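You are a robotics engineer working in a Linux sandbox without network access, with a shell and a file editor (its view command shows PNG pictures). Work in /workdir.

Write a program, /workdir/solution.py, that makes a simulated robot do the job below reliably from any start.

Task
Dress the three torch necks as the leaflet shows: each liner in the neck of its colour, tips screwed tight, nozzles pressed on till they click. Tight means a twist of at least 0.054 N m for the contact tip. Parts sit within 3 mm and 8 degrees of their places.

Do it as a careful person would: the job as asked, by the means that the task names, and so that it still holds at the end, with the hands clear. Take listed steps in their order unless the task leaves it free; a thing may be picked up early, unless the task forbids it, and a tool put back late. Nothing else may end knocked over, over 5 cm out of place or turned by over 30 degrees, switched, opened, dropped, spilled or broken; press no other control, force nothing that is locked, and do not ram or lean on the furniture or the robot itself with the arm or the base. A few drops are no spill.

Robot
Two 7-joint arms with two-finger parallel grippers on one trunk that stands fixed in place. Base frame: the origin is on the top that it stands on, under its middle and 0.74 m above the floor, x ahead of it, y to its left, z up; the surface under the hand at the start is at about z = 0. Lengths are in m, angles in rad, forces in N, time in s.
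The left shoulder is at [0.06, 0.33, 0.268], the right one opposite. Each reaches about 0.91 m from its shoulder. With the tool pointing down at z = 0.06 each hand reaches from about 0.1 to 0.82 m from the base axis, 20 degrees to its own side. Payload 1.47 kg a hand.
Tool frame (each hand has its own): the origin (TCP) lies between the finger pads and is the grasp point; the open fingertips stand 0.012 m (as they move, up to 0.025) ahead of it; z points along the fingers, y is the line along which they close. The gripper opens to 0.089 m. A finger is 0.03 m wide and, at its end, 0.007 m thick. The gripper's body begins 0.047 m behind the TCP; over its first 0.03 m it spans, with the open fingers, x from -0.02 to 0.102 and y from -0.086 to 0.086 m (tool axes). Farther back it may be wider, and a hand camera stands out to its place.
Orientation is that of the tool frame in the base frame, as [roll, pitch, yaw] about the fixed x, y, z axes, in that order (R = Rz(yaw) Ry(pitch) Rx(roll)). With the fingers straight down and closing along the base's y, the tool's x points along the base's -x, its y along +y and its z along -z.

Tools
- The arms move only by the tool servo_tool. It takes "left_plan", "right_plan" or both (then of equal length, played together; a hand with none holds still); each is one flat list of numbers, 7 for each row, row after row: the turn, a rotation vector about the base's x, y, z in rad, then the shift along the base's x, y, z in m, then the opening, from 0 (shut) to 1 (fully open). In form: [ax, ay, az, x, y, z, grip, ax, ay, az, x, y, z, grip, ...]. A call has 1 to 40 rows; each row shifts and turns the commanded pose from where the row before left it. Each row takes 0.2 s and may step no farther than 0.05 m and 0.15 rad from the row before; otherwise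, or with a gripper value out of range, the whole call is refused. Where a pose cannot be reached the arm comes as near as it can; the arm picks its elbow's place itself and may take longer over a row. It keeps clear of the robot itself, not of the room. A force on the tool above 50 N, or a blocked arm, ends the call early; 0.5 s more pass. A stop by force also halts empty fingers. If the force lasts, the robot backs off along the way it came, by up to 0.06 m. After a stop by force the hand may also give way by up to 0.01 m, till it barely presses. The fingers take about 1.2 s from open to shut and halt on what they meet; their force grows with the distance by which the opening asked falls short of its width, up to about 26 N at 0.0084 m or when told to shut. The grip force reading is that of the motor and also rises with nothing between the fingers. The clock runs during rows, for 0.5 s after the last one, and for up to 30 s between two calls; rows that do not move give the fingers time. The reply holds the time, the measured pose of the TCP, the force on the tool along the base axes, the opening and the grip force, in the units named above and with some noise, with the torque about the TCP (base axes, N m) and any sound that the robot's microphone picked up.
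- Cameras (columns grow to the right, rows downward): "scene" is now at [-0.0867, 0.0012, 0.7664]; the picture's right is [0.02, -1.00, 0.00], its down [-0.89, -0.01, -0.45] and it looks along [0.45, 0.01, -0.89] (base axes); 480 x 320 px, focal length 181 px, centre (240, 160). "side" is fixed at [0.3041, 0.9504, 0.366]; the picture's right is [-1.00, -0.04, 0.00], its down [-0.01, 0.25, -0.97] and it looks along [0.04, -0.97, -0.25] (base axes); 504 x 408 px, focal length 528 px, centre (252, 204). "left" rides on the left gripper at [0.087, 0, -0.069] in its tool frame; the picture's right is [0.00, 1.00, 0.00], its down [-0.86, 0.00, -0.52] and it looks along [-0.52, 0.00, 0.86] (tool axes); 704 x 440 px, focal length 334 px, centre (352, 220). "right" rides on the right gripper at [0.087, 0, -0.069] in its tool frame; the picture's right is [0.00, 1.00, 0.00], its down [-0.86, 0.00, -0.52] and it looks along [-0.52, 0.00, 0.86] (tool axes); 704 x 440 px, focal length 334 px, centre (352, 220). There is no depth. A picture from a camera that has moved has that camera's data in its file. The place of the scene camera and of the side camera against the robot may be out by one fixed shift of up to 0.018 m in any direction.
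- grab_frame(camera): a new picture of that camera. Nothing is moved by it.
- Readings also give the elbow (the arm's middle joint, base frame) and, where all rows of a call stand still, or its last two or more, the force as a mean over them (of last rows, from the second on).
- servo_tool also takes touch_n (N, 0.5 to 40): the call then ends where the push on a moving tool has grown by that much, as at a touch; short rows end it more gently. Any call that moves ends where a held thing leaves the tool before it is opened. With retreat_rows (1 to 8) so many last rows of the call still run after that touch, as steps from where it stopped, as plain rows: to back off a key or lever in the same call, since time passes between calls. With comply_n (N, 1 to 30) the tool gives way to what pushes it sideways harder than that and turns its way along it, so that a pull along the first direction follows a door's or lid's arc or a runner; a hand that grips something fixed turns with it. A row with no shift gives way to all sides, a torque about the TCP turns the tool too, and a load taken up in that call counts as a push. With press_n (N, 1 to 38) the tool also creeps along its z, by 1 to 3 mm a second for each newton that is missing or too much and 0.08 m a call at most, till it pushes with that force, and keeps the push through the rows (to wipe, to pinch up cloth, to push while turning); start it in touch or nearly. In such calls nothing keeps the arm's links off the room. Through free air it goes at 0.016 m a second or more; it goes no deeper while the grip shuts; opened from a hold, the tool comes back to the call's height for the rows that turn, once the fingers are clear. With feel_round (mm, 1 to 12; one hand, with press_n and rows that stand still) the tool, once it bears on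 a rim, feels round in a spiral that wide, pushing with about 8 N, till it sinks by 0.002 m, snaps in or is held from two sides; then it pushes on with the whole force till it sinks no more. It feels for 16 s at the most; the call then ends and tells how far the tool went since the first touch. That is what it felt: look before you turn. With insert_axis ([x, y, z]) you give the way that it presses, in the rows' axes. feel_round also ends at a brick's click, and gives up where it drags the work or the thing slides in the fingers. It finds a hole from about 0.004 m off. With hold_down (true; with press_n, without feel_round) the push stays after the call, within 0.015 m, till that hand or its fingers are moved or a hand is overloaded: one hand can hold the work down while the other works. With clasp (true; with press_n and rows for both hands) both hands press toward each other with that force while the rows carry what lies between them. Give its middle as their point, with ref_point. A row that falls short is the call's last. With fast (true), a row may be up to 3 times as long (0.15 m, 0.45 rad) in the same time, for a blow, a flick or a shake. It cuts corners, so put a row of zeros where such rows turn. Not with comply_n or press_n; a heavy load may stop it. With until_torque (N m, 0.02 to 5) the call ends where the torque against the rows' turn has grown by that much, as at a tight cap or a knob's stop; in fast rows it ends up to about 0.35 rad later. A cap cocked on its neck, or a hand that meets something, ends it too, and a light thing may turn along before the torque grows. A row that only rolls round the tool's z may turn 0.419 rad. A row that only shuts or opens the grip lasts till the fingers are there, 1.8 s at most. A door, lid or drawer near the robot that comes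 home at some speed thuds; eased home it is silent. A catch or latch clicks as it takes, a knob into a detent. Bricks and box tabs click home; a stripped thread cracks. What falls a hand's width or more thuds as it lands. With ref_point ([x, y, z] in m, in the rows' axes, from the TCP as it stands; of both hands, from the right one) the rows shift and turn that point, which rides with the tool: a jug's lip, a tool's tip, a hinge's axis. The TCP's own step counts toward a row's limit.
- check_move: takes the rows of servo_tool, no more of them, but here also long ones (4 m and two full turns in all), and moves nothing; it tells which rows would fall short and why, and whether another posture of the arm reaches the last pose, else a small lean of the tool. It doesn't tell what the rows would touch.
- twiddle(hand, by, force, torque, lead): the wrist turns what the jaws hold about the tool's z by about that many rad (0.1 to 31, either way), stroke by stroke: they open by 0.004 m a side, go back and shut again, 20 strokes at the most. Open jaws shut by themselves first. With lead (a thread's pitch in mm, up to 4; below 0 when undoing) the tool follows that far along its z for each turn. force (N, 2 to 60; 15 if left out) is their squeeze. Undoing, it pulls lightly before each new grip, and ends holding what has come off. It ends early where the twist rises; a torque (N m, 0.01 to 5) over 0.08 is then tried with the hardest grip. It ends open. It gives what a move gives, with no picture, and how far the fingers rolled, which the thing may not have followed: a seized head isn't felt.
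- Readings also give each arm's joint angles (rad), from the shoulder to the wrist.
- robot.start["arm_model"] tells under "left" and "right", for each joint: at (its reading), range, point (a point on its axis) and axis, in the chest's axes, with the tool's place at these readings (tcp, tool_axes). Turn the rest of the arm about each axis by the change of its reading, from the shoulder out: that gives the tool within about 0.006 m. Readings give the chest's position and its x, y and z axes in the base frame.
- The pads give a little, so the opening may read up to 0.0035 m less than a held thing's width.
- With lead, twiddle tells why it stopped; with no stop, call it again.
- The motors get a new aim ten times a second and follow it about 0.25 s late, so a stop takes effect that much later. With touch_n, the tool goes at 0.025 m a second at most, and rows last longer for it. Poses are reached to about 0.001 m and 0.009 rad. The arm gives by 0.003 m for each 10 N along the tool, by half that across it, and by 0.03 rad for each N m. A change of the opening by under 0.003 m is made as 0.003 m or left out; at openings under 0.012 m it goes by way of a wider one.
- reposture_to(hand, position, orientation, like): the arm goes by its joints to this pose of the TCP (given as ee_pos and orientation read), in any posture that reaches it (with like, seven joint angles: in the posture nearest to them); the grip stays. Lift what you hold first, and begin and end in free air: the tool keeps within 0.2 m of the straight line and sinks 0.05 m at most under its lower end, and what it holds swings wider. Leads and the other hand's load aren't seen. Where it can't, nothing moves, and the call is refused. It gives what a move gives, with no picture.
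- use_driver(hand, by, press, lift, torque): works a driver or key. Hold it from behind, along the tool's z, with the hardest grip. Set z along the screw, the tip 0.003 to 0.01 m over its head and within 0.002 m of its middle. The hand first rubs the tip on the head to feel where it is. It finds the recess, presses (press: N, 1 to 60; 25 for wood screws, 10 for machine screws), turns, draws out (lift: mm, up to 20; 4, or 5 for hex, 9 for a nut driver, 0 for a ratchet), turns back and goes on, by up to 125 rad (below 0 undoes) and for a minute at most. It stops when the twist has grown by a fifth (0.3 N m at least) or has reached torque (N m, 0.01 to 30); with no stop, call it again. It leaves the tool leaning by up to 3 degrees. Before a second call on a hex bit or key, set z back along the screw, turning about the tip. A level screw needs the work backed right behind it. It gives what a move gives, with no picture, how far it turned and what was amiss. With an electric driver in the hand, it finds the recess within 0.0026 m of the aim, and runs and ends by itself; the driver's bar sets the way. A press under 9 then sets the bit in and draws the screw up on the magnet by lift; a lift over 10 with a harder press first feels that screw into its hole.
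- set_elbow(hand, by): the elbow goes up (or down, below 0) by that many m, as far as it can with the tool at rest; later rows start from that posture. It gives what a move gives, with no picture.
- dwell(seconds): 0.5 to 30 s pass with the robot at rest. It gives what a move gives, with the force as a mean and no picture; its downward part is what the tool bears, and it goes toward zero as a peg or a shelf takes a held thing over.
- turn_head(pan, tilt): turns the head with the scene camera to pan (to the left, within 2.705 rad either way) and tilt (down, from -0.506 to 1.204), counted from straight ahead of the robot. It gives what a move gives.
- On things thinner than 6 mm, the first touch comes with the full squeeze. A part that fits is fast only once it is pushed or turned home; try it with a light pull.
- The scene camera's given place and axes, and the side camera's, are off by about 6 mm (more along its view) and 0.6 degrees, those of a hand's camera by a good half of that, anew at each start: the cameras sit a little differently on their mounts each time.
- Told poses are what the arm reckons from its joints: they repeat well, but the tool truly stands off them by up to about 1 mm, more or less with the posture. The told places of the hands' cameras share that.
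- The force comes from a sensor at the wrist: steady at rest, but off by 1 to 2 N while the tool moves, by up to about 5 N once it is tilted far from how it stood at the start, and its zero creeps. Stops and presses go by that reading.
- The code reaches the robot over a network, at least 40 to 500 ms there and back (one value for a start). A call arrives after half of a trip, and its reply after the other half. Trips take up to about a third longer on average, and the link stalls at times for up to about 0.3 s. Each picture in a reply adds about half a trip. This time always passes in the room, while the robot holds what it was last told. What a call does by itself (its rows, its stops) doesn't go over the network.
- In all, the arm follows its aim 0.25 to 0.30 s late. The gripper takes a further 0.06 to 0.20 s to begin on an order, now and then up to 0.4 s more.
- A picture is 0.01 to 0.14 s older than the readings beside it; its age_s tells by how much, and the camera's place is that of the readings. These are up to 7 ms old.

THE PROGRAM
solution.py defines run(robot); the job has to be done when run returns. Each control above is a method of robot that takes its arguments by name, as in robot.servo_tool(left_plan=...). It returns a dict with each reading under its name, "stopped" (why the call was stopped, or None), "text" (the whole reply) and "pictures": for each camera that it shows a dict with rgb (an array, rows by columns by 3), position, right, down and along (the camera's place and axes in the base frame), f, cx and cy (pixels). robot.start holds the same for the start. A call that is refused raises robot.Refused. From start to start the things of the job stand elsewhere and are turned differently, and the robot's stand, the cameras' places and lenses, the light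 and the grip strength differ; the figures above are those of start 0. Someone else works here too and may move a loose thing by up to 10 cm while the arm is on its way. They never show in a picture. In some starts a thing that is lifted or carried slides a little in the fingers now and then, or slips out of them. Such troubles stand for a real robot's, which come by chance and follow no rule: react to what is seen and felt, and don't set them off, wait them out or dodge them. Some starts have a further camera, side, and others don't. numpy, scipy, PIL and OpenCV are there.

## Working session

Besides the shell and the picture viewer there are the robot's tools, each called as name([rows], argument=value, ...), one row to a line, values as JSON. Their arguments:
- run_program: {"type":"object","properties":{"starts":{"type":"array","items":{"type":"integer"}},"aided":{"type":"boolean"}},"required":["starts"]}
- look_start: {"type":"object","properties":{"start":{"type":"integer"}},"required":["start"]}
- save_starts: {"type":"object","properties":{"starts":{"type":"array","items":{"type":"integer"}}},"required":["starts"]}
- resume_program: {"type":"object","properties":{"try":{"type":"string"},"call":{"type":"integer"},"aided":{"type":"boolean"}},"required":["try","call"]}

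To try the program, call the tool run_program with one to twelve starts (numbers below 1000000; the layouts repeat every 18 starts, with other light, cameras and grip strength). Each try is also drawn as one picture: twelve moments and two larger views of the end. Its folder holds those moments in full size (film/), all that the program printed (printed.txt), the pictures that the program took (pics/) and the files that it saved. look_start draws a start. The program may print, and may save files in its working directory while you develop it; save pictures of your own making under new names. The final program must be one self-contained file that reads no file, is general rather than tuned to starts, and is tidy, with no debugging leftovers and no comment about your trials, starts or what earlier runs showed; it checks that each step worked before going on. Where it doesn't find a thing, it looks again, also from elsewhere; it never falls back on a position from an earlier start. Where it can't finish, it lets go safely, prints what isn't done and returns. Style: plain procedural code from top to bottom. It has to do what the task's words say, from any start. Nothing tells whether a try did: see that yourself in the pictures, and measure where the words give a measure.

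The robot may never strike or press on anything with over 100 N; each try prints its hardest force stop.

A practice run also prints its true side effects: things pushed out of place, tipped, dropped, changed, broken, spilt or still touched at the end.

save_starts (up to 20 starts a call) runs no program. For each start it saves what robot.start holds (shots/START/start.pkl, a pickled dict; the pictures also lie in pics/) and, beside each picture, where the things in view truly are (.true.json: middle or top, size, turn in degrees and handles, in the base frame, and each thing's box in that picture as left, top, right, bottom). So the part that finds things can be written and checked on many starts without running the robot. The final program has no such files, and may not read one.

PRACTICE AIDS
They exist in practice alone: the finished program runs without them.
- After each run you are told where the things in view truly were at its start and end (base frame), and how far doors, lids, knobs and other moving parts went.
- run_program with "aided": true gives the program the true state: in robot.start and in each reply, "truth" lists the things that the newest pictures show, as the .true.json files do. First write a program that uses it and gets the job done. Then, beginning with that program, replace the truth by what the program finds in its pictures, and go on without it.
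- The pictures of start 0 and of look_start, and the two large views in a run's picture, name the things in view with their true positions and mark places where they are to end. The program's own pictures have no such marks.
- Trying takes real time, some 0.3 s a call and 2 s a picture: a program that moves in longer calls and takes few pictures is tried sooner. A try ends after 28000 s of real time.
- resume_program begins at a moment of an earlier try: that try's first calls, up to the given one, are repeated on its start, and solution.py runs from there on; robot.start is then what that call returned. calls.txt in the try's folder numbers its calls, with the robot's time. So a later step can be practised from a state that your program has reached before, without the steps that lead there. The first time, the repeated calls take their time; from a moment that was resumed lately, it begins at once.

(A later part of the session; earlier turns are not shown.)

```bash
cd /workdir; cat src/60_motion.py src/70_grasps.py
```

```text
# ---------------------------------------------------------------- keeping clear

TABLE = box(np.eye(4), [-1, -1, -0.2], [1, 1, 0])
# The postures that are tried: the twist of the upper arm, and the way the wrist is turned over.
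POSTURES = [(0, 0), (0.6, 0), (-0.6, 0), (1.2, 0), (-1.2, 0), *product((0.5, -0.5), (1, -1))]
# The wall behind the table and the room at its sides, which the arms keep out of.
BOUNDS = [box(np.eye(4), [0.7, -1, 0], [1.2, 1, 1.5])] + [box(np.eye(4), [-1, side * 0.68, 0], [1, side * 1.2, 0.2]) for side in (1, -1)]


class Trouble(Exception):
    """A step didn't go as planned."""


class Hopeless(Exception):
    """A part can't be fitted at all."""


def other(hand):
    return HANDS[1 - HANDS.index(hand)]


def tool_pose(job, hand):
    reading = job["reading"]
    return pose(Rotation.from_euler("xyz", reading[hand + "_orientation"]).as_matrix(), reading[hand + "_ee_pos"])


def joints_of(job, hand):
    return np.array(job["reading"][hand + "_joint angles"])


def opening(job, hand):
    return job["reading"][hand + "_grip_width"]


def placed(T, boxes):
    return [(T @ own, half) for own, half in boxes]


def hand_boxes(job, hand, width=None):
    """The gripper and what it holds, in the tool frame."""
    held = job["held"][hand]
    load = [part_box(held["kind"], held["pose"], 2 * MM)] if held else []
    return gripper_boxes(opening(job, hand) if width is None else width) + load


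def neck_boxes(job, colour):
    """A neck with what it wears."""
    T = pose(p=job["necks"][colour])
    boxes = [box(T, [-0.013, -0.013, 0.06], [0.013, 0.013, 0.119]), box(T, [-0.005, -0.005, 0.119], [0.005, 0.005, STUD_TOP])]
    return boxes + [part_box(kind, shifted(T, SEATS[kind] * Z)) for kind in job["dressed"][colour] if SEATS[kind] + length(kind) > STUD_TOP]


def room_boxes(job, part=None, neck=None, loose=True):
    """All that stands on the table, but for one part or one neck."""
    boxes = BOUNDS + job["stand"] + job["furniture"]
    boxes += [b for colour in job["necks"] if colour != neck for b in neck_boxes(job, colour)]
    return boxes + [part_box(p["kind"], p["pose"]) for p in job["parts"] if loose and p is not part and p["fit"] > SURE]


def arm_body(job, hand, joints=None):
    """An arm in some posture as obstacle: its gripper's boxes, its balls' centres and their radii."""
    arm = job["arms"][hand]["guard"]
    tool = tool_pose(job, hand) if joints is None else tool_poses(arm, joints)[0]
    centres = arm_balls(arm, joints_of(job, hand) if joints is None else joints)[0]
    return placed(tool, hand_boxes(job, hand)), centres, arm["radii"]


def body_gaps(job, hand, joints, carried, boxes, body):
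    """For each posture, the arm's least gap to the boxes, and with the gripper's to `body` and to its own base."""
    arm, (other_boxes, other_centres, other_radii) = job["arms"][hand], body
    tools, balls, radii = tool_poses(arm, joints), arm_balls(arm, joints), arm["radii"]
    moving, wrist, base, trunk = arm["links"] >= 2, arm["links"] >= 5, arm["links"] <= 1, arm["links"] <= 2

    def apart(a, a_radii, b, b_radii):
        return (norm(a[:, :, None] - b[..., None, :, :]) - a_radii[:, None] - b_radii).min((1, 2))

    def from_gripper(centres, sizes):
        return (point_gaps((centres - tools[:, None, :3, 3]) @ tools[:, :3, :3], carried).min(2) - sizes).min(1)

    return np.min([(point_gaps(balls[:, moving], boxes + other_boxes + [TABLE]).min(2) - radii[moving]).min(1),
                   apart(balls[:, moving], radii[moving], other_centres, other_radii),
                   apart(balls[:, wrist], radii[wrist], balls[:, base], radii[base]) + 0.01,
                   from_gripper(other_centres, other_radii), from_gripper(balls[:, trunk], radii[trunk]),
                   box_gaps(tools, carried, other_boxes)], axis=0)


def rate_poses(job, hand, targets, costs, ways, carried, boxes, body, clear=1.5 * MM, keep=160):
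    """Postures and costs for working at each target and moving from there by its `way`; infinite cost where it can't."""
    arm = job["arms"][hand]
    ways = np.broadcast_to(ways, (len(targets), 3))
    costs, postures = np.array(costs, float), np.zeros((len(targets), 7))
    costs[box_gaps(targets, carried[:12], [TABLE]) < 0.7 * MM] = np.inf
    gaps = np.ones(len(targets))
    for share in (0, 0.3, 0.6, 1):
        live = np.isfinite(costs) & (gaps > clear)
        frames = targets[live].copy()
        frames[:, :3, 3] += share * ways[live]
        gaps[live] = np.minimum(gaps[live], box_gaps(frames, carried, boxes + [(shifted(TABLE[0], -0.012 * Z), TABLE[1])]))
    costs += np.where(gaps > clear, 3 * ramp(gaps, clear + 0.01, 0) ** 2, np.inf)
    rated = np.full(len(targets), np.inf)
    order = np.argsort(costs)[:np.isfinite(costs).sum()]
    for first in range(0, len(order), keep):
        if rated.min() < costs[order[first]] + 0.5:
            break
        for twist, wrist in POSTURES:
            extra, batch = abs(twist) + 0.5 * abs(wrist), order[first:first + keep]
            batch = batch[costs[batch] + extra < np.minimum(rated[batch], rated.min() + 2)]
            if not len(batch):
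                continue
            far = targets[batch].copy()
            far[:, :3, 3] += ways[batch]
            near_joints, near_ok = solve_joints(arm, targets[batch], elbow_up_seeds(arm, targets[batch], twist, wrist), 16)
            far_joints, far_ok = solve_joints(arm, far, near_joints, 5)
            gap = np.minimum(*(body_gaps(job, hand, q, carried, boxes, body) for q in (near_joints, far_joints)))
            margin = np.minimum(*(joint_margin(arm, q) for q in (near_joints, far_joints)))
            margin = np.minimum(margin, np.minimum(near_joints[:, 3] - 0.35, np.abs(near_joints[:, 5]) - 0.1))
            cost = (costs[batch] + extra + 4 * ramp(gap, 0.04, 0) ** 2 + 2 * ramp(margin, 0.5, 0) ** 2
                    + 0.06 * np.abs(far_joints - joints_of(job, hand)).sum(1))
            cost[~(near_ok & far_ok & (gap > 4 * MM) & (margin > 0.08) & (norm(far_joints - near_joints) < 1.2))] = np.inf
            better = cost < rated[batch]
            rated[batch[better]], postures[batch[better]] = cost[better], far_joints[better]
    return postures, rated


# ---------------------------------------------------------------- moving

def call(job, control, **arguments):
    """Use one of the robot's controls and keep its readings; a held part that is gone is a trouble."""
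    reply = job["reading"] = getattr(job["robot"], control)(**arguments)
    for hand, held in job["held"].items():
        if held and abs(opening(job, hand) - held["width"]) > max(3 * MM, 0.3 * held["width"]):
            job["held"][hand], job["aim"][hand] = None, tool_pose(job, hand)
            job["last seen"][held["kind"]] = apply(tool_pose(job, hand), middle(held["kind"], held["pose"]))
            raise Trouble(f"the {held['kind']} left the fingers")
    return reply


def rows_to(job, hand, target, step):
    aim = job["aim"][hand]
    change = np.concatenate([rotvec(target[:3, :3] @ aim[:3, :3].T), target[:3, 3] - aim[:3, 3]])
    count = int(np.clip(np.ceil(max(norm(change[:3]) / 0.12, norm(change[3:]) / step)), 1, 40))
    return {hand + "_plan": [*map(float, change / count), job["grip"][hand]] * count}


def move(job, hand, target, step=0.02, **options):
    """Take the tool straight to the target; False where a touch ended the move before it."""
    begin, rows = job["aim"][hand], rows_to(job, hand, target, step)
    job["aim"][hand] = target
    reply = call(job, "servo_tool", **rows, **options)
    now = tool_pose(job, hand)
    if "left the tool" in (reply["stopped"] or "") and not job["held"][hand]:
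        job["aim"][hand] = now
        return move(job, hand, target, step, **options)
    if reply["stopped"]:
        way = unit(target[:3, 3] - begin[:3, 3])
        job["aim"][hand] = shifted(begin, way * np.dot(now[:3, 3] - begin[:3, 3], way))
        if "touch_n" not in options:
            job["aim"][hand] = now
            raise Trouble(f"the {hand} arm was stopped")
    elif "out of reach" in reply["text"] and norm(now[:3, 3] - target[:3, 3]) > 2 * MM:
        job["aim"][hand] = now
        raise Trouble(f"the {hand} arm fell short")
    elif "touch_n" not in options and norm(now[:3, 3] - target[:3, 3]) > 1.6 * MM:
        job["aim"][hand] = pose(target[:3, :3], now[:3, 3])
    return not reply["stopped"]


def move_by(job, hand, shift, step=0.02, **options):
    return move(job, hand, shifted(job["aim"][hand], shift), step, **options)


def can_move(job, hand, target):
    return "fall short" not in job["robot"].check_move(**rows_to(job, hand, target, 0.015))["text"]


def settle(job, hand, point, goal):
    """Where a point given in the tool's axes reads as farther from its goal than the arm's play, shift the tool."""
    for _ in range(2):
        error = goal - apply(tool_pose(job, hand), point)
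        if norm(error * [1, 1, 0.5]) < 1 * MM or not move_by(job, hand, 0.6 * error, 0.002, touch_n=5):
            break


def set_grip(job, hand, width):
    if abs(min(width, OPEN) - job["grip"][hand] * OPEN) > 0.5 * MM:
        job["grip"][hand] = min(1.0, float(width / OPEN))
        call(job, "servo_tool", **{hand + "_plan": [0, 0, 0, 0, 0, 0, job["grip"][hand]]})


def raised(arm, joints, height):
    """The posture that holds the tool as this one does, but no lower than the height."""
    T = tool_poses(arm, joints)
    T[0, 2, 3] = max(T[0, 2, 3], height)
    found, ok = solve_joints(arm, T, [joints])
    return found[0] if ok[0] and joint_margin(arm, found[0]) > 0.02 and norm(found[0] - joints) < 2 else joints


def steps_between(a, b):
    return np.linspace(a, b, int(np.abs(b - a).max() / 0.04) + 2)


def grown_route(arm, begin, goal, room, random):
    """A route found by growing trees of postures from both ends till they meet, or None."""
    def branch(tree, toward, reach):
        twig = min(tree, key=lambda twig: norm(twig[-1] - toward))
        path = steps_between(twig[-1], toward)[:reach]
        free = np.append(room(path) > 0.55, False).argmin()
        if free > 2 or free == len(path):
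            tree.append(twig + [path[free - 1]])
            return tree[-1]

    trees = [[[begin]], [[goal]]]
    for k in range(500):
        near = trees[k % 2][random.integers(len(trees[k % 2]))][-1]
        toward = raised(arm, near + random.normal(size=7) * random.uniform(0.1, 1.2), random.uniform(0, 0.45))
        own = branch(trees[k % 2], np.clip(toward, *(arm["range"] + [0.1, -0.1]).T), 30)
        far = own and branch(trees[1 - k % 2], own[-1], 200)
        if far and norm(far[-1] - own[-1]) < 1e-6:
            route = (own + far[-2::-1])[::-1 if k % 2 else 1]
            short = [0]
            while short[-1] < len(route) - 1:
                clear = [i for i in range(short[-1] + 2, len(route))
                         if room(steps_between(route[short[-1]], route[i])).min() > 0.55]
                short.append(max(clear, default=short[-1] + 1))
            return [route[i] for i in short]
    return None


def free_way(job, hand, goal):
    """Postures by which the arm gets to the goal clear of everything, or None."""
    arm, begin = job["arms"][hand], joints_of(job, hand)
    boxes, carried, body = room_boxes(job), hand_boxes(job, hand), arm_body(job, other(hand))

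    def gaps(path):
        return np.minimum(box_gaps(tool_poses(arm, path), carried, boxes + [TABLE]),
                          body_gaps(job, hand, path, carried, boxes, body))

    def room(path):
        """What share of the wanted gap each posture keeps; near cramped ends, less is wanted."""
        wanted = np.minimum(0.025, (end_gaps + 0.03 * np.abs(path[:, None] - [begin, goal])[..., :6].max(-1)).min(1))
        return 1 + (gaps(path) - wanted) / np.maximum(wanted, 4 * MM)

    end_gaps = gaps(np.array([begin, goal]))
    routes = [[begin, goal]]
    for height in (0.14, 0.19, 0.24, 0.3, 0.37):
        up, down = raised(arm, begin, height), raised(arm, goal, height)
        routes += [[begin, up, goal], [begin, down, goal], [begin, up, down, goal]]
    shares = []
    for route in routes:
        shares.append(room(np.vstack([steps_between(a, b) for a, b in zip(route, route[1:])])).min())
        if shares[-1] > 0.9:
            break
    return routes[np.argmax(shares)] if max(shares) > 0.5 else grown_route(arm, begin, goal, room, job["random"])


def follow_route(job, hand, route, target=None):
    """Take the arm through these postures; `target` is the tool's exact pose in the last."""
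    arm, stops = job["arms"][hand], []
    for a, b in zip(route, route[1:]):
        if norm(b - a) > 0.01:
            stops += list(np.linspace(a, b, int(np.abs(b - a)[:6].max() / 0.9) + 2)[1:])
    for count, joints in enumerate(stops or route[-1:], 1):
        T = target if target is not None and count >= len(stops) else tool_poses(arm, joints)[0]
        before, job["aim"][hand] = job["aim"][hand], T
        try:
            reply = call(job, "reposture_to", hand=hand, position=T[:3, 3].tolist(), like=joints.tolist(),
                         orientation=Rotation.from_matrix(T[:3, :3]).as_euler("xyz").tolist())
        except job["robot"].Refused:
            job["aim"][hand] = before
            for step in [*tool_poses(arm, np.linspace(joints_of(job, hand), joints, 4)[1:-1]), T]:
                move(job, hand, step, 0.03)
            continue
        if reply["stopped"]:
            job["aim"][hand] = tool_pose(job, hand)
            raise Trouble(f"the {hand} arm was stopped on its way")


def travel(job, hand, goal, target=None):
    """Bring the arm through free air into a posture; `target` is the tool's exact pose there."""
    route = free_way(job, hand, goal)
    if route is None and not job["held"][other(hand)] and not parked(job, other(hand)):
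        away = free_way(job, other(hand), job["park"][other(hand)])
        if away:
            follow_route(job, other(hand), away)
            route = free_way(job, hand, goal)
    if route is None:
        raise Trouble(f"no free way for the {hand} arm")
    follow_route(job, hand, route, target)


def park_posture(arm):
    """The arm turned out to its side, where its shoulder leaves the other hand the most room."""
    base = arm["points"][0] * [1, 1, 0]
    outward = heading(1.6 * np.sign(base[1]))
    T = pose(frame(-Z, outward), base + 0.38 * outward + 0.34 * Z)[None]
    return solve_joints(arm, T, elbow_up_seeds(arm, T, 0))[0][0]


def parked(job, hand):
    return norm(joints_of(job, hand) - job["park"][hand]) < 0.2


def park(job, hand):
    if not parked(job, hand):
        travel(job, hand, job["park"][hand])


# ---------------------------------------------------------------- choosing a grasp

APPROACH = 0.055


def tool_at(R, point, across, bite, width):
    """The tool's pose that has the point on its pads, `across` from their middle and `bite` behind their end."""
    return pose(R, point - R @ [across, 0, finger_end(width) - bite])


def ends(kind, T):
    """The poses that count as this one: parts that look alike from both ends may be taken either way up."""
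    return [T] if kind in ("tip", "nozzle") else [T, flipped(kind, T)]


def end_grasps(kind, T):
    """Grasps by the top, in which the part can go onto a neck; each with its cost and the part's pose as held."""
    width = 2 * np.interp(BARE[kind] + 2 * MM, *profile(kind).T)
    for U, lean, roll in product(ends(kind, T), np.radians([0, 12, -12, 24, -24, 35, -35]), np.radians(np.arange(0, 360, 10))):
        if lean == 0 or kind not in ("tip", "nozzle"):
            R = U[:3, :3] @ turn(roll * Z) @ turn(lean * Y) @ DOWN
            across = -np.clip(0.025 * lean, -0.009, 0.009)
            height = BARE[kind] - 1.5 * MM * bool(lean) + (0.016 - abs(across)) * abs(np.sin(lean))
            yield tool_at(R, apply(U, height * Z), across, 0, width), 4 * abs(lean), U


def side_grasps(kind, T):
    """Grasps across the foot, which leave the top free for the other hand."""
    r = radius(kind)
    for U, side, roll, pitch in product(ends(kind, T), (1, -1), np.radians([0, 8, -8, 16, -16, 24, -24]), np.radians([0, 8, -8])):
        if side < 0 and pitch < 0.1 * (kind == "nozzle"):
            continue
        axis = U[:3, 2]
        R = turn(roll * axis) @ frame(unit(axis * axis[2] - Z), -side * axis) @ turn(pitch * Y)
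        for bite in np.array([r - 1.7 * MM, r - 3.2 * MM, r - 5 * MM, r - 7.5 * MM]).clip(1.3 * MM):
            edge = apply(U, (min(BARE[kind], 0.5 * length(kind)) - 3 * MM - 0.025 * max(0, -side * pitch)) * Z)
            if bite >= 0.35 * r:
                yield tool_at(R, edge, -side * 0.016, bite, 2 * r), 3 * abs(roll) + 6 * abs(pitch) + 2 * (1 - bite / r) + 0.8 * (side < 0), U


def any_grasps(kind, T):
    """Grasps across the part or over its ends, good only for carrying it elsewhere; each with its width."""
    axis, r = T[:3, 2], radius(kind)
    level = [unit(np.cross(axis, Z))] if abs(axis[2]) < 0.95 else heading(np.arange(0, np.pi, 0.26))
    holds = [(closing, share, 2 * r) for closing in level for share in (0.5, 0.3, 0.7)]
    holds += [(axis, 0.5, length(kind))] * bool(abs(axis[2]) < 0.5)
    for (closing, share, width), side, lean, roll in product(holds, (1, -1), np.radians(np.arange(-48, 49, 12)), np.radians([0, 12, -12])):
        down = unit(closing * closing[2] - Z)
        R = frame(down, side * np.cross(closing, down)) @ turn(roll * X) @ turn(lean * Y)
        for across, bite in product((0, 0.011, -0.011), (r - 1.4 * MM, 0.6 * r, 0.35 * r)):
            cost = 1.5 * abs(lean) + 5 * abs(roll) + 2 * abs(share - 0.5) + 2 * (1 - bite / r) + 0.5 * (closing is axis)
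            yield tool_at(R, apply(T, share * length(kind) * Z), across, bite, width), cost, width


def grasp_options(kind, T):
    """All grasps, as (use, tool pose, cost, the part's pose, its width between the pads)."""
    options = [("fit", tool, cost, U, 2 * np.interp(BARE[kind] + 2 * MM, *profile(kind).T)) for tool, cost, U in end_grasps(kind, T)]
    if kind not in ("ring", "diffuser") and abs(T[2, 2]) < 0.9:
        options += [("pass", tool, cost + 1, U, 2 * radius(kind)) for tool, cost, U in side_grasps(kind, T)]
    tipped = kind in ("ring", "diffuser") and abs(T[2, 2]) < 0.7
    for tool, cost, width in any_grasps(kind, T):
        upright = abs(tool[:3, 2] @ T[:3, 2]) > 0.55 and abs(tool[:3, 1] @ T[:3, 2]) < 0.3
        options.append(("shift", tool, cost + 5.5 + 3 * (tipped and not upright), T, width))
    return [option for option in options if option[1][2, 2] < -0.6]


def plan_grasp(job, part, near=None):
    """The best grasp of a part, or None; `near` is a hand and a pose of its tool, to which close grasps are favoured."""
    options, boxes, best = grasp_options(part["kind"], part["pose"]), room_boxes(job, part=part), None
    for use in ("fit", "pass", "shift"):
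        for hand, slack, width in product(HANDS, (0.014, 0.008), sorted({round(o[4], 4) for o in options if o[0] == use})):
            group = [o for o in options if o[0] == use and round(o[4], 4) == width]
            targets = np.array([o[1] for o in group])
            costs = np.array([o[2] for o in group]) + (slack < 0.01)
            costs += ramp(norm(part["pose"][:2, 3] - job["arms"][hand]["points"][0, :2]), 0.3, 0.8)
            for failed_hand, failed in job["failed grasps"]:
                costs += 4 * (failed_hand == hand) * (norm((targets - failed)[:, :3] * [0.1, 0.1, 0.1, 1]).max(1) < 0.02)
            if near is not None:
                costs += np.minimum(1.5, 3 * norm(targets[:, :3, :3] - near[1][:3, :3]).max(1) + 1.5 * (hand != near[0]))
            if best is None or costs.min() < best["cost"]:
                body = arm_body(job, other(hand), job["park"][other(hand)])
                carried = gripper_boxes(width + slack) + finger_boxes(width)
                postures, rated = rate_poses(job, hand, targets, costs, -APPROACH * targets[:, :3, 2], carried, boxes, body)
                k = rated.argmin()
                if rated[k] < (best["cost"] if best else np.inf):
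                    best = {"use": use, "hand": hand, "tool": targets[k], "joints": postures[k], "cost": rated[k],
                            "width": width, "opening": width + slack, "pose": group[k][3]}
    return best
```

```bash
cd /workdir; cat src/75_looking.py src/80_handling.py
```

```text
# ---------------------------------------------------------------- looking

# The first look round with the left hand: point looked at, the camera's bearing, rise and distance, and the opening.
SURVEY = [((0.42, 0.30), 0.0, 1.4, 0.46, OPEN), ((0.36, 0.08), 1.2, 1.25, 0.48, 0.045),
          ((0.12, 0.12), 0.0, 1.1, 0.5, 0.03), ((0.25, 0.42), -0.7, 1.2, 0.48, OPEN)]


def snap(job, hand):
    """A picture from a hand's camera, with the shapes of the robot that may hide things in it."""
    view = make_view(job["robot"].grab_frame(camera=hand)["pictures"][hand], CAMERA, opening(job, hand))
    view["hand"] = hand
    view["boxes"] = (placed(view["tool"], gripper_boxes(view["width"])[:7])
                     + placed(tool_pose(job, other(hand)), gripper_boxes(opening(job, other(hand)))))
    view["balls"] = [(centre, size + 8 * MM) for name, arm in job["arms"].items()
                     for centre, size, link in zip(arm_balls(arm, joints_of(job, name))[0], arm["radii"], arm["links"])
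                     if link < 5 or name != hand]
    return view


def prepare(job, view, boxes):
    """Give a view its camera's true place and tint, and the boxes that hide things in it."""
    view["camera"], view["tint"] = view["tool"] @ job["mounts"][view["hand"]], job["tints"].get(view["hand"])
    view["depth"] = depth_picture(view, view["boxes"] + boxes, view["balls"])
    return view


def look(job, hand, neck=None):
    return prepare(job, snap(job, hand), room_boxes(job, neck=neck, loose=False))


def looking_pose(point, bearing, rise, distance):
    """The tool's pose in which its camera looks at the point from this side, this steeply and from this far."""
    along = -np.cos(rise) * heading(bearing) - np.sin(rise) * Z
    return pose(frame(along, np.cross(heading(bearing), Z)), point - distance * along) @ inverse(CAMERA)


def hidden_share(eyes, probes, boxes, balls):
    """For each eye, the share of the probe points that it can't see."""
    directions, distances = unit(probes - eyes[:, None]), norm(probes - eyes[:, None])
    nearest = np.min([box_hits(eyes[:, None], directions, T, half) for T, half in boxes], axis=0)
    hidden = nearest < distances - 1 * MM
    for centre, size in balls:
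        along = ((centre - eyes)[:, None] * directions).sum(-1)
        hidden |= (along > 0) & (along < distances) & (norm(centre - eyes)[:, None] ** 2 - along ** 2 < size ** 2)
    return hidden.mean(1)


def go_to_best(job, hand, targets, postures, costs):
    """Take the arm to the cheapest target that it has a free way to; the target's index."""
    for _ in range(4):
        k = costs.argmin()
        route = np.isfinite(costs[k]) and free_way(job, hand, postures[k])
        if route:
            follow_route(job, hand, route, targets[k])
            return k
        costs = np.where(norm(postures - postures[k]) < 0.5, np.inf, costs)
    raise Trouble(f"the {hand} arm finds no place to work from")


def rate_looks(job, hand, probes, rises, distances, liking, body, neck=None, sweep=()):
    """Poses from which a camera sees the probes, with postures and costs; `liking` rates the lines of sight."""
    point, boxes = probes.mean(0), room_boxes(job) + list(sweep)
    rows = list(product(np.arange(0, 2 * np.pi, np.pi / 12), rises, distances))
    targets = np.array([looking_pose(point, *row) for row in rows])
    eyes = (targets @ CAMERA)[:, :3, 3]
    screens = room_boxes(job, neck=neck, loose=False) + body[0]
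    costs = (8 * hidden_share(eyes, probes, screens, zip(*body[1:])) + liking(unit(eyes - point))
             + [0.4 * rises.index(rise) + 0.6 * distances.index(distance) for _, rise, distance in rows])
    return (targets, *rate_poses(job, hand, targets, costs, np.zeros(3), gripper_boxes(OPEN), boxes, body, clear=0.012))


def look_at(job, point, distances=(0.22, 0.28, 0.35), shun=(), neck=None):
    """A view of the place from whichever hand has the best one, and not along the shunned lines of sight."""
    probes = point + np.vstack([0.02 * heading(np.arange(6.0)), np.zeros(3)])
    plans = {}
    for hand in HANDS:
        body = arm_body(job, other(hand), job["park"][other(hand)])
        plans[hand] = rate_looks(job, hand, probes, (1.0, 1.25, 0.75), distances, lambda sights: sum(
            (4 * ramp(sights @ sight, 0.7, 1) for sight in shun), 0 * sights[:, 0]), body, neck)
    hand = min(HANDS, key=lambda hand: plans[hand][2].min())
    park(job, other(hand))
    go_to_best(job, hand, *plans[hand])
    set_grip(job, hand, OPEN)
    return look(job, hand, neck)


def survey(job):
    """Calibrate the hand cameras, and find the necks, the things around them and the parts."""
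    views = []
    for shift in ((0, 0), (-0.05, 0.06), (0.03, -0.08)):
        for hand in HANDS:
            arm, side = job["arms"][hand], np.sign(job["arms"][hand]["points"][0, 1])
            park(job, other(hand))
            for spot, bearing, rise, distance, width in SURVEY:
                target = looking_pose(np.append(np.add(spot, shift) * [1, side], 0), side * bearing, rise, distance)[None]
                joints, reached = solve_joints(arm, target, elbow_up_seeds(arm, target, 0))
                route = reached[0] and joint_margin(arm, joints[0]) > 0.02 and free_way(job, hand, joints[0])
                if route:
                    follow_route(job, hand, route, target[0])
                    set_grip(job, hand, width)
                    views.append(snap(job, hand))
            own = [dict(view, camera=view["tool"] @ CAMERA) for view in views if view["hand"] == hand]
            job["mounts"][hand] = camera_mount(own)[0]
            job["tints"][hand] = table_tint([prepare(job, view, job["stand"]) for view in own])
        ready = [prepare(job, dict(view), job["stand"]) for view in views]
        necks, block, leaflet = find_necks(ready), find_block(ready), find_leaflet(ready)
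        if necks and block and leaflet:
            break
    if not necks:
        raise Trouble("the necks aren't to be seen")
    beyond = max(foot[0] for foot in necks.values()) + 0.19
    job["necks"], job["block"] = necks, block
    job["furniture"] = fixture_boxes(ready, necks) + [leaflet or box(np.eye(4), [beyond, -0.4, 0], [1, 0.4, 0.3])] + [block] * bool(block)
    for view in ready:
        update_parts(job, prepare(job, view, room_boxes(job, loose=False)))


# ---------------------------------------------------------------- keeping track of the loose parts

def evidence(fit):
    return 0.55 * float(ramp(fit, 0.2, 0.8))


def update_parts(job, view):
    """Let a view confirm, move, add or strike off parts; a part's "fit" is how far it is believed in."""
    found = detect_parts(view, job["block"], [(part["kind"], part["pose"]) for part in job["parts"]])
    found = [(fit, kind, T) for fit, kind, T in found
             if unit(eye(view) - middle(kind, T))[2] > np.interp(norm(eye(view) - T[:3, 3]), [0.2, 0.26], [0.25, 0.5])]
    for part in job["parts"]:
        kind, centre = part["kind"], middle(part["kind"], part["pose"])
        away, part["seen"] = norm(centre - eye(view)), 0.0
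        same = [entry for entry in found if entry[1] == kind and norm(middle(kind, entry[2]) - centre) < 0.008 + 0.2 * length(kind)]
        if same:
            fit, _, T = same[0]
            found = [entry for entry in found if entry is not same[0]]
            part["fit"], part["seen"] = 1 - (1 - part["fit"]) * (1 - evidence(fit)), fit
            detail = fit * unit(eye(view) - centre)[2] / away
            if detail > 0.8 * part["detail"] or (away < 0.22 and fit > 0.6):
                part["pose"], part["detail"] = T, detail
        elif away < 0.6 and eye(view)[2] > 0.55 * away:
            probes = apply(part["pose"], grid([-1, 1], [-1, 1], [0.5, 1]).reshape(-1, 3) * [radius(kind), radius(kind), length(kind)])
            if in_sight(view, probes).mean() > 0.8:
                if part["fit"] > SURE:
                    job["last seen"][kind] = centre
                part["fit"] *= 0.2 if away < 0.35 else 0.6
    job["parts"] = [part for part in job["parts"] if part["fit"] > 0.07]
    for fit, kind, T in found:
        job["parts"].append({"kind": kind, "pose": T, "fit": evidence(fit), "seen": fit, "detail": 0.7 * fit / norm(T[:3, 3] - eye(view))})
    for part in sorted(job["parts"], key=lambda part: part["seen"]):
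        if any(entry["seen"] > max(0.5, part["seen"]) and overlap(part["kind"], part["pose"], entry["kind"], entry["pose"]) for entry in job["parts"]):
            forget(job, part)


def forget(job, part):
    job["parts"] = [entry for entry in job["parts"] if entry is not part]


def examine(job, part):
    """Look at a doubtful part from two sides, and either learn how it lies or strike it off."""
    kind, centre = part["kind"], middle(part["kind"], part["pose"])
    views = [look_at(job, centre)]
    views.append(look_at(job, centre, shun=[unit(eye(views[0]) - centre)]))
    for view in views:
        update_parts(job, view)
    T, fit = free_fit(views, kind, part["pose"])
    resting = np.mean([follow(view, kind, part["pose"])[0] for view in views])
    rivals = [entry for entry in job["parts"] if entry is not part and overlap(kind, T, entry["kind"], entry["pose"])]
    forget(job, part)
    if fit > max([0.35] + [entry["seen"] for entry in rivals if entry["kind"] != kind]):
        for entry in rivals:
            forget(job, entry)
        lies_flat = resting > fit - 0.05 and norm(as_row(kind, T)[:3] - middle(kind, part["pose"])) < 3 * MM
        job["parts"].append(dict(part, pose=part["pose"] if lies_flat else T, fit=0.9, detail=fit / 0.22, examined=True))


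def believed(job, kind):
    return [part for part in job["parts"] if part["kind"] == kind and part["fit"] > SURE]


def search(job, kind):
    """Look for a part of this kind till one is found: first near where one was last, then all over the table."""
    start = job["last seen"].get(kind)
    if start is None:
        start = job["block"][0][:3, 3] if "liner" in kind and job["block"] else job["necks"]["red"]
    spots = grid(np.arange(0.0, 0.65, 0.15), np.arange(-0.48, 0.5, 0.16), [0.01]).reshape(-1, 3)
    spots = [start * [1, 1, 0] + 0.01 * Z] * 3 + list(spots[np.argsort(norm(spots - start))])
    sights, examined = [], 0
    while spots and not believed(job, kind):
        doubtful = [part for part in job["parts"] if part["kind"] == kind and (part["fit"] > 0.25 or len(sights) > 2)]
        try:
            if doubtful and examined < len(sights):
                part = max(doubtful, key=lambda part: part["fit"] - 0.5 * norm(part["pose"][:3, 3] - start))
                examined, part["fit"] = examined + 1, 0.8 * part["fit"]
                examine(job, part)
            else:
                spot = spots.pop(0)
                sights.append(np.zeros(3))
                view = look_at(job, spot, (0.3, 0.36, 0.24), sights if len(sights) < 4 else ())
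                sights[-1] = unit(eye(view) - spot)
                update_parts(job, view)
        except Trouble:
            make_safe(job)


# ---------------------------------------------------------------- taking parts up, passing them over, putting them down

def back_from(T, distance):
    return shifted(T, -distance * T[:3, 2])


def grip(job, hand, kind, T, use, width):
    """Shut the fingers on a part that lies at T and should be this wide; whether they hold it."""
    set_grip(job, hand, 0)
    felt = opening(job, hand)
    if not 0.7 * width - 0.5 * MM < felt < width + 3.5 * MM:
        return False
    U = inverse(tool_pose(job, hand)) @ T
    axis, centre = U[:3, 2], middle(kind, U)
    axis = unit(axis * ([1, 0, 1] if abs(axis[1]) < 0.7 else [0, 1, 0]))
    U = pose(swing(U[:3, 2], axis) @ U[:3, :3], centre * [1, 0, 1] - axis * length(kind) / 2)
    job["held"][hand] = {"kind": kind, "pose": U, "width": felt, "use": use}
    return True


def let_go(job, hand, slack=0.012):
    job["held"][hand] = None
    set_grip(job, hand, opening(job, hand) + slack)


def choose_grasp(job, kind):
    """The part of this kind that is the easiest to take, and its grasp."""
    search(job, kind)
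    if not believed(job, kind):
        raise Hopeless(f"no {kind} is to be found")
    plans = [(part, plan_grasp(job, part)) for part in believed(job, kind)]
    part, grasp = min(plans, key=lambda plan: plan[1]["cost"] + 8 * (1 - plan[0]["fit"]) if plan[1] else np.inf)
    if grasp is None:
        part["fit"] = SURE
        raise Trouble(f"the {kind} can't be got at")
    return part, grasp


def hover_over(job, part, grasp):
    """Bring a hand before the part and look again, till the grasp suits what is seen; that grasp."""
    for _ in range(4):
        hand, kind = grasp["hand"], part["kind"]
        job["failed grasps"].append((hand, grasp["tool"]))
        park(job, other(hand))
        set_grip(job, hand, grasp["opening"])
        travel(job, hand, grasp["joints"], back_from(grasp["tool"], APPROACH))
        job["failed grasps"].pop()
        update_parts(job, look(job, hand))
        if part["seen"] < (0.25 if part.get("examined") else 0.4):
            part["fit"] = min(part["fit"], SURE)
            raise Trouble(f"the {kind} isn't as it was seen before")
        again = plan_grasp(job, part, near=(hand, grasp["tool"]))
        if again is None:
            break
        if (again["hand"] == hand and np.abs(again["joints"] - grasp["joints"]).max() < 0.35
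                and norm(again["tool"][:3, 3] - grasp["tool"][:3, 3]) < 0.015):
            return again
        grasp = again
    raise Trouble(f"no grasp suits the {part['kind']}")


def pick(job, kind):
    """Take up a part of this kind."""
    part, grasp = choose_grasp(job, kind)
    grasp = hover_over(job, part, grasp)
    hand, target = grasp["hand"], grasp["tool"]
    job["failed grasps"].append((hand, target))
    job["last seen"][kind] = middle(kind, part["pose"])
    set_grip(job, hand, grasp["opening"])
    move(job, hand, back_from(target, APPROACH - 0.01))
    if not can_move(job, hand, target):
        raise Trouble(f"the {hand} arm can't reach the {kind}")
    part["fit"] = SURE
    if not move(job, hand, target, 0.005, touch_n=5) and norm(tool_pose(job, hand)[:3, 3] - target[:3, 3]) > 2 * MM:
        raise Trouble(f"the fingers met something on their way to the {kind}")
    settle(job, hand, np.zeros(3), target[:3, 3])
    if "liner" in kind and middle(kind, part["pose"])[2] < 3 * MM and not move_by(job, hand, -4 * MM * Z, 0.0006, touch_n=2):
        move_by(job, hand, (finger_end(grasp["width"]) - finger_end(grasp["opening"]) + 0.8 * MM) * Z)
    if not grip(job, hand, kind, grasp["pose"], grasp["use"], grasp["width"]):
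        set_grip(job, hand, grasp["opening"])
        raise Trouble(f"the fingers missed the {kind}")
    job["failed grasps"].pop()
    forget(job, part)
    if "liner" in kind and abs(part["pose"][2, 2]) > 0.95:
        move_by(job, hand, 0.024 * Z, 0.008)
    move(job, hand, back_from(job["aim"][hand], APPROACH), 0.015)


def gauge(job, hand, views):
    """Find from both hands' views how a part truly sits in the fingers; the fit."""
    held = job["held"][hand]
    kind, expected = held["kind"], held["pose"]
    tool = views[HANDS.index(hand)]["camera"] @ inverse(job["mounts"][hand])
    centre = middle(kind, expected)
    slide = np.array([3 * MM, 3 * MM, min(0.1, 2.5 * length(kind))])

    def place(x, swell=0):
        T = tool @ pose(turn([x[4], x[2], x[5]]), centre + [x[0], x[3], x[1]]) @ shifted(expected, -centre)
        return T @ np.diag([1 + swell, 1 + swell, 1, 1])

    def score(xs):
        rows = np.hstack([apply(tool, centre + np.outer(xs[:, 0], X) + np.outer(xs[:, 1], Z)),
                          turn(np.outer(xs[:, 2], Y)) @ expected[:3, 2] @ tool[:3, :3].T])
        return np.mean([outline_fit(view, kind, rows, False) for view in views], axis=0) - 0.01 * norm(xs / slide)

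    tries = np.random.default_rng(0).normal(size=(1200, 3)) * slide * np.linspace(0, 1.6, 1200)[:, None]
    first, fit = climb(score, tries, slide / 4, 4, 100)
    first = np.pad(first, (0, 5))
    items = [(view, solid_edges(kind), lambda x, k=k: place(first + x, x[6 + k])) for k, view in enumerate(views)]
    x, _ = fit_edges(items, [*slide / 4, 0.3 * MM, 0.008, 0.008, 0.03, 0.03], (2.5, 2, 1.5, 1.5))
    held["pose"] = inverse(tool) @ place(first + x)
    return fit


def taking_pose(kind, T, giver, side):
    """The other hand's grasp of the part's top, with its fingers at right angles to the giver's."""
    width = 2 * np.interp(BARE[kind] + 2 * MM, *profile(kind).T)
    return tool_at(frame(-T[:3, 2], side * giver[:3, 1]), apply(T, BARE[kind] * Z), 0, 0, width), width


def clear_spots(job):
    """Places on the table before the robot, and how far each is from everything."""
    spots = grid(np.arange(0.15, 0.4, 0.03), np.arange(-0.33, 0.34, 0.03), [0.0]).reshape(-1, 3)
    return spots, point_gaps(spots, room_boxes(job)).min(1)


def plan_passing(job, giver):
    """Where the giver shows the part, and from which side the other hand takes it."""
    held, taker = job["held"][giver], other(giver)
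    kind, toward = held["kind"], np.sign(job["arms"][taker]["points"][0, 1])
    spots, room = clear_spots(job)
    central = (np.abs(spots[:, 1]) < 0.16) & (spots[:, 0] > 0.2)
    shows, costs = [], []
    for spot, gap in zip(spots[central][::2], room[central][::2]):
        for height, rise, swerve in product((0.1, 0.15, 0.21), (0.8, 0.55), (0, 0.4, -0.4)):
            axis = np.cos(rise) * heading(toward * np.pi / 2 + swerve) + np.sin(rise) * Z
            tool = frame(axis, -Z) @ frame(held["pose"][:3, 2], Z).T
            shows.append(pose(tool, spot + height * Z - tool @ middle(kind, held["pose"])))
            costs.append(8 * height + ramp(gap, 0.07, 0) + abs(swerve) + abs(rise - 0.8) + 3 * abs(spot[1]))
    shows, boxes = np.array(shows), room_boxes(job)
    postures, costs = rate_poses(job, giver, shows, costs, -0.05 * shows[:, :3, 2], hand_boxes(job, giver, held["width"] + 0.016),
                                 boxes, arm_body(job, taker, job["park"][taker]), clear=0.012)
    plans = []
    for k in [k for k in np.argsort(costs)[:60] if np.isfinite(costs[k])]:
        joints = solve_joints(job["arms"][giver], shows[k][None], postures[k][None], 6)[0][0]
        takes, widths = zip(*(taking_pose(kind, shows[k] @ held["pose"], shows[k], side) for side in (1, -1)))
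        takes = np.array([back_from(T, 0.02) for T in takes])
        body = (placed(shows[k], gripper_boxes(held["width"]))[4:], *arm_body(job, giver, joints)[1:])
        far, rated = rate_poses(job, taker, takes, [0, 0], -0.04 * takes[:, :3, 2], gripper_boxes(widths[0] + 0.016), boxes, body, clear=0.012)
        if np.isfinite(rated.min()):
            plans.append((costs[k] + rated.min(), k, joints, (1, -1)[rated.argmin()], far[rated.argmin()]))
        if len(plans) == 6:
            break
    for _, k, joints, side, far in sorted(plans, key=lambda plan: plan[:2])[:3]:
        route = free_way(job, giver, joints)
        if route:
            return shows[k], route, side, far
    raise Trouble(f"no room to pass the {kind} over")


def pass_over(job, giver):
    """Let the other hand take the part by its top."""
    held, taker = job["held"][giver], other(giver)
    kind = held["kind"]
    park(job, taker)
    show, route, side, far = plan_passing(job, giver)
    follow_route(job, giver, route, show)
    target, width = taking_pose(kind, show @ held["pose"], show, side)
    set_grip(job, taker, width + 0.016)
    travel(job, taker, far, back_from(target, 0.06))
    gauge(job, giver, [look(job, hand) for hand in HANDS])
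    T = tool_pose(job, giver) @ held["pose"]
    target, _ = taking_pose(kind, T, tool_pose(job, giver), side)
    fingers = placed(tool_pose(job, giver), gripper_boxes(held["width"]))
    depths = np.array([back_from(target, k * MM) for k in np.arange(0, 7, 0.5)])
    gaps = box_gaps(depths, gripper_boxes(width + 0.016) + finger_boxes(width), fingers)
    if gaps.max() < 1.5 * MM:
        held["use"] = "shift"
        raise Trouble(f"too little of the {kind} is bare")
    target = depths[(gaps >= 1.5 * MM).argmax()]
    move(job, taker, back_from(target, 0.035))
    if not move(job, taker, target, 0.004, touch_n=4):
        if norm(tool_pose(job, taker)[:3, 3] - target[:3, 3]) > 4 * MM:
            raise Trouble(f"the fingers met something on their way to the {kind}")
        move(job, taker, back_from(job["aim"][taker], 1 * MM))
    if not grip(job, taker, kind, T, "fit", width):
        set_grip(job, taker, width + 0.016)
        raise Trouble(f"the fingers missed the {kind}")
    let_go(job, giver, 0.016)
    move(job, giver, back_from(job["aim"][giver], 0.05))


def put_down(job, hand):
    """Put the held part on a clear place where it is easy to take up again."""
    held = job["held"][hand]
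    kind, axis = held["kind"], held["pose"][:3, 2]
    upright = abs(axis[2]) > 0.55 and (axis[2] < 0 or kind not in ("tip", "nozzle"))
    if upright and ("liner" not in kind or abs(axis[2]) > 0.9):
        R, height = swing(-np.sign(axis[2]) * axis, Z), length(kind) / 2
    else:
        R, height = frame(X, -Z) @ frame(axis, Z).T, radius(kind)
    spots, room = clear_spots(job)
    own_base = norm(spots - job["arms"][hand]["points"][0] * [1, 1, 0])
    merit = 4 * ramp(room, 0.08, 0.02) + 12 * np.abs(own_base - 0.3) + 12 * ramp(np.abs(spots[:, 1]), 0.12, 0) * 0.12
    rows = list(product(np.argsort(merit)[:12], np.arange(0, 6.2, 0.26), (0, 0.004, 0.008)))
    turned = [turn(yaw * Z) @ R for _, yaw, _ in rows]
    targets = np.array([pose(Q, spots[k] + (height + drop) * Z - Q @ middle(kind, held["pose"])) for Q, (k, _, drop) in zip(turned, rows)])
    lengthwise = np.abs(np.array(turned) @ axis @ X)
    park(job, other(hand))
    postures, costs = rate_poses(job, hand, targets, [merit[k] + 300 * drop for k, _, drop in rows] + 0.5 * lengthwise, APPROACH * Z,
                                 gripper_boxes(held["width"] + 0.012) + finger_boxes(held["width"]), room_boxes(job), arm_body(job, other(hand)))
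    target = targets[go_to_best(job, hand, np.array([shifted(T, APPROACH * Z) for T in targets]), postures, costs)]
    move(job, hand, shifted(target, 0.012 * Z), 0.01)
    move(job, hand, shifted(target, -3 * MM * Z), 0.002, touch_n=3)
    T = tool_pose(job, hand) @ held["pose"]
    let_go(job, hand)
    move_by(job, hand, APPROACH * Z)
    job["last seen"][kind] = middle(kind, T)
    update_parts(job, look(job, hand))


def make_safe(job):
    """After a trouble: open what holds nothing, and draw each low hand back from whatever it is near."""
    for hand in sorted(HANDS, key=lambda hand: bool(job["held"][hand])):
        try:
            if not job["held"][hand] and job["grip"][hand] == 0:
                set_grip(job, hand, opening(job, hand) + 0.012)
            T, carried = tool_pose(job, hand), hand_boxes(job, hand)
            boxes = room_boxes(job) + arm_body(job, other(hand))[0] + [TABLE]
            ways = [np.array([shifted(T, k * way) for k in (0, 0.01, 0.025, 0.04)]) for way in (Z, -T[:3, 2])]
            gaps = [box_gaps(way, carried, boxes) for way in ways]
            k = np.argmax([gap.sum() for gap in gaps])
            if gaps[k][0] < 0.012 or (T[2, 3] < 0.2 and gaps[k].min() > 0.01):
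                job["aim"][hand] = T
                move(job, hand, ways[k][-1], 0.005, touch_n=15)
        except Trouble:
            continue
```

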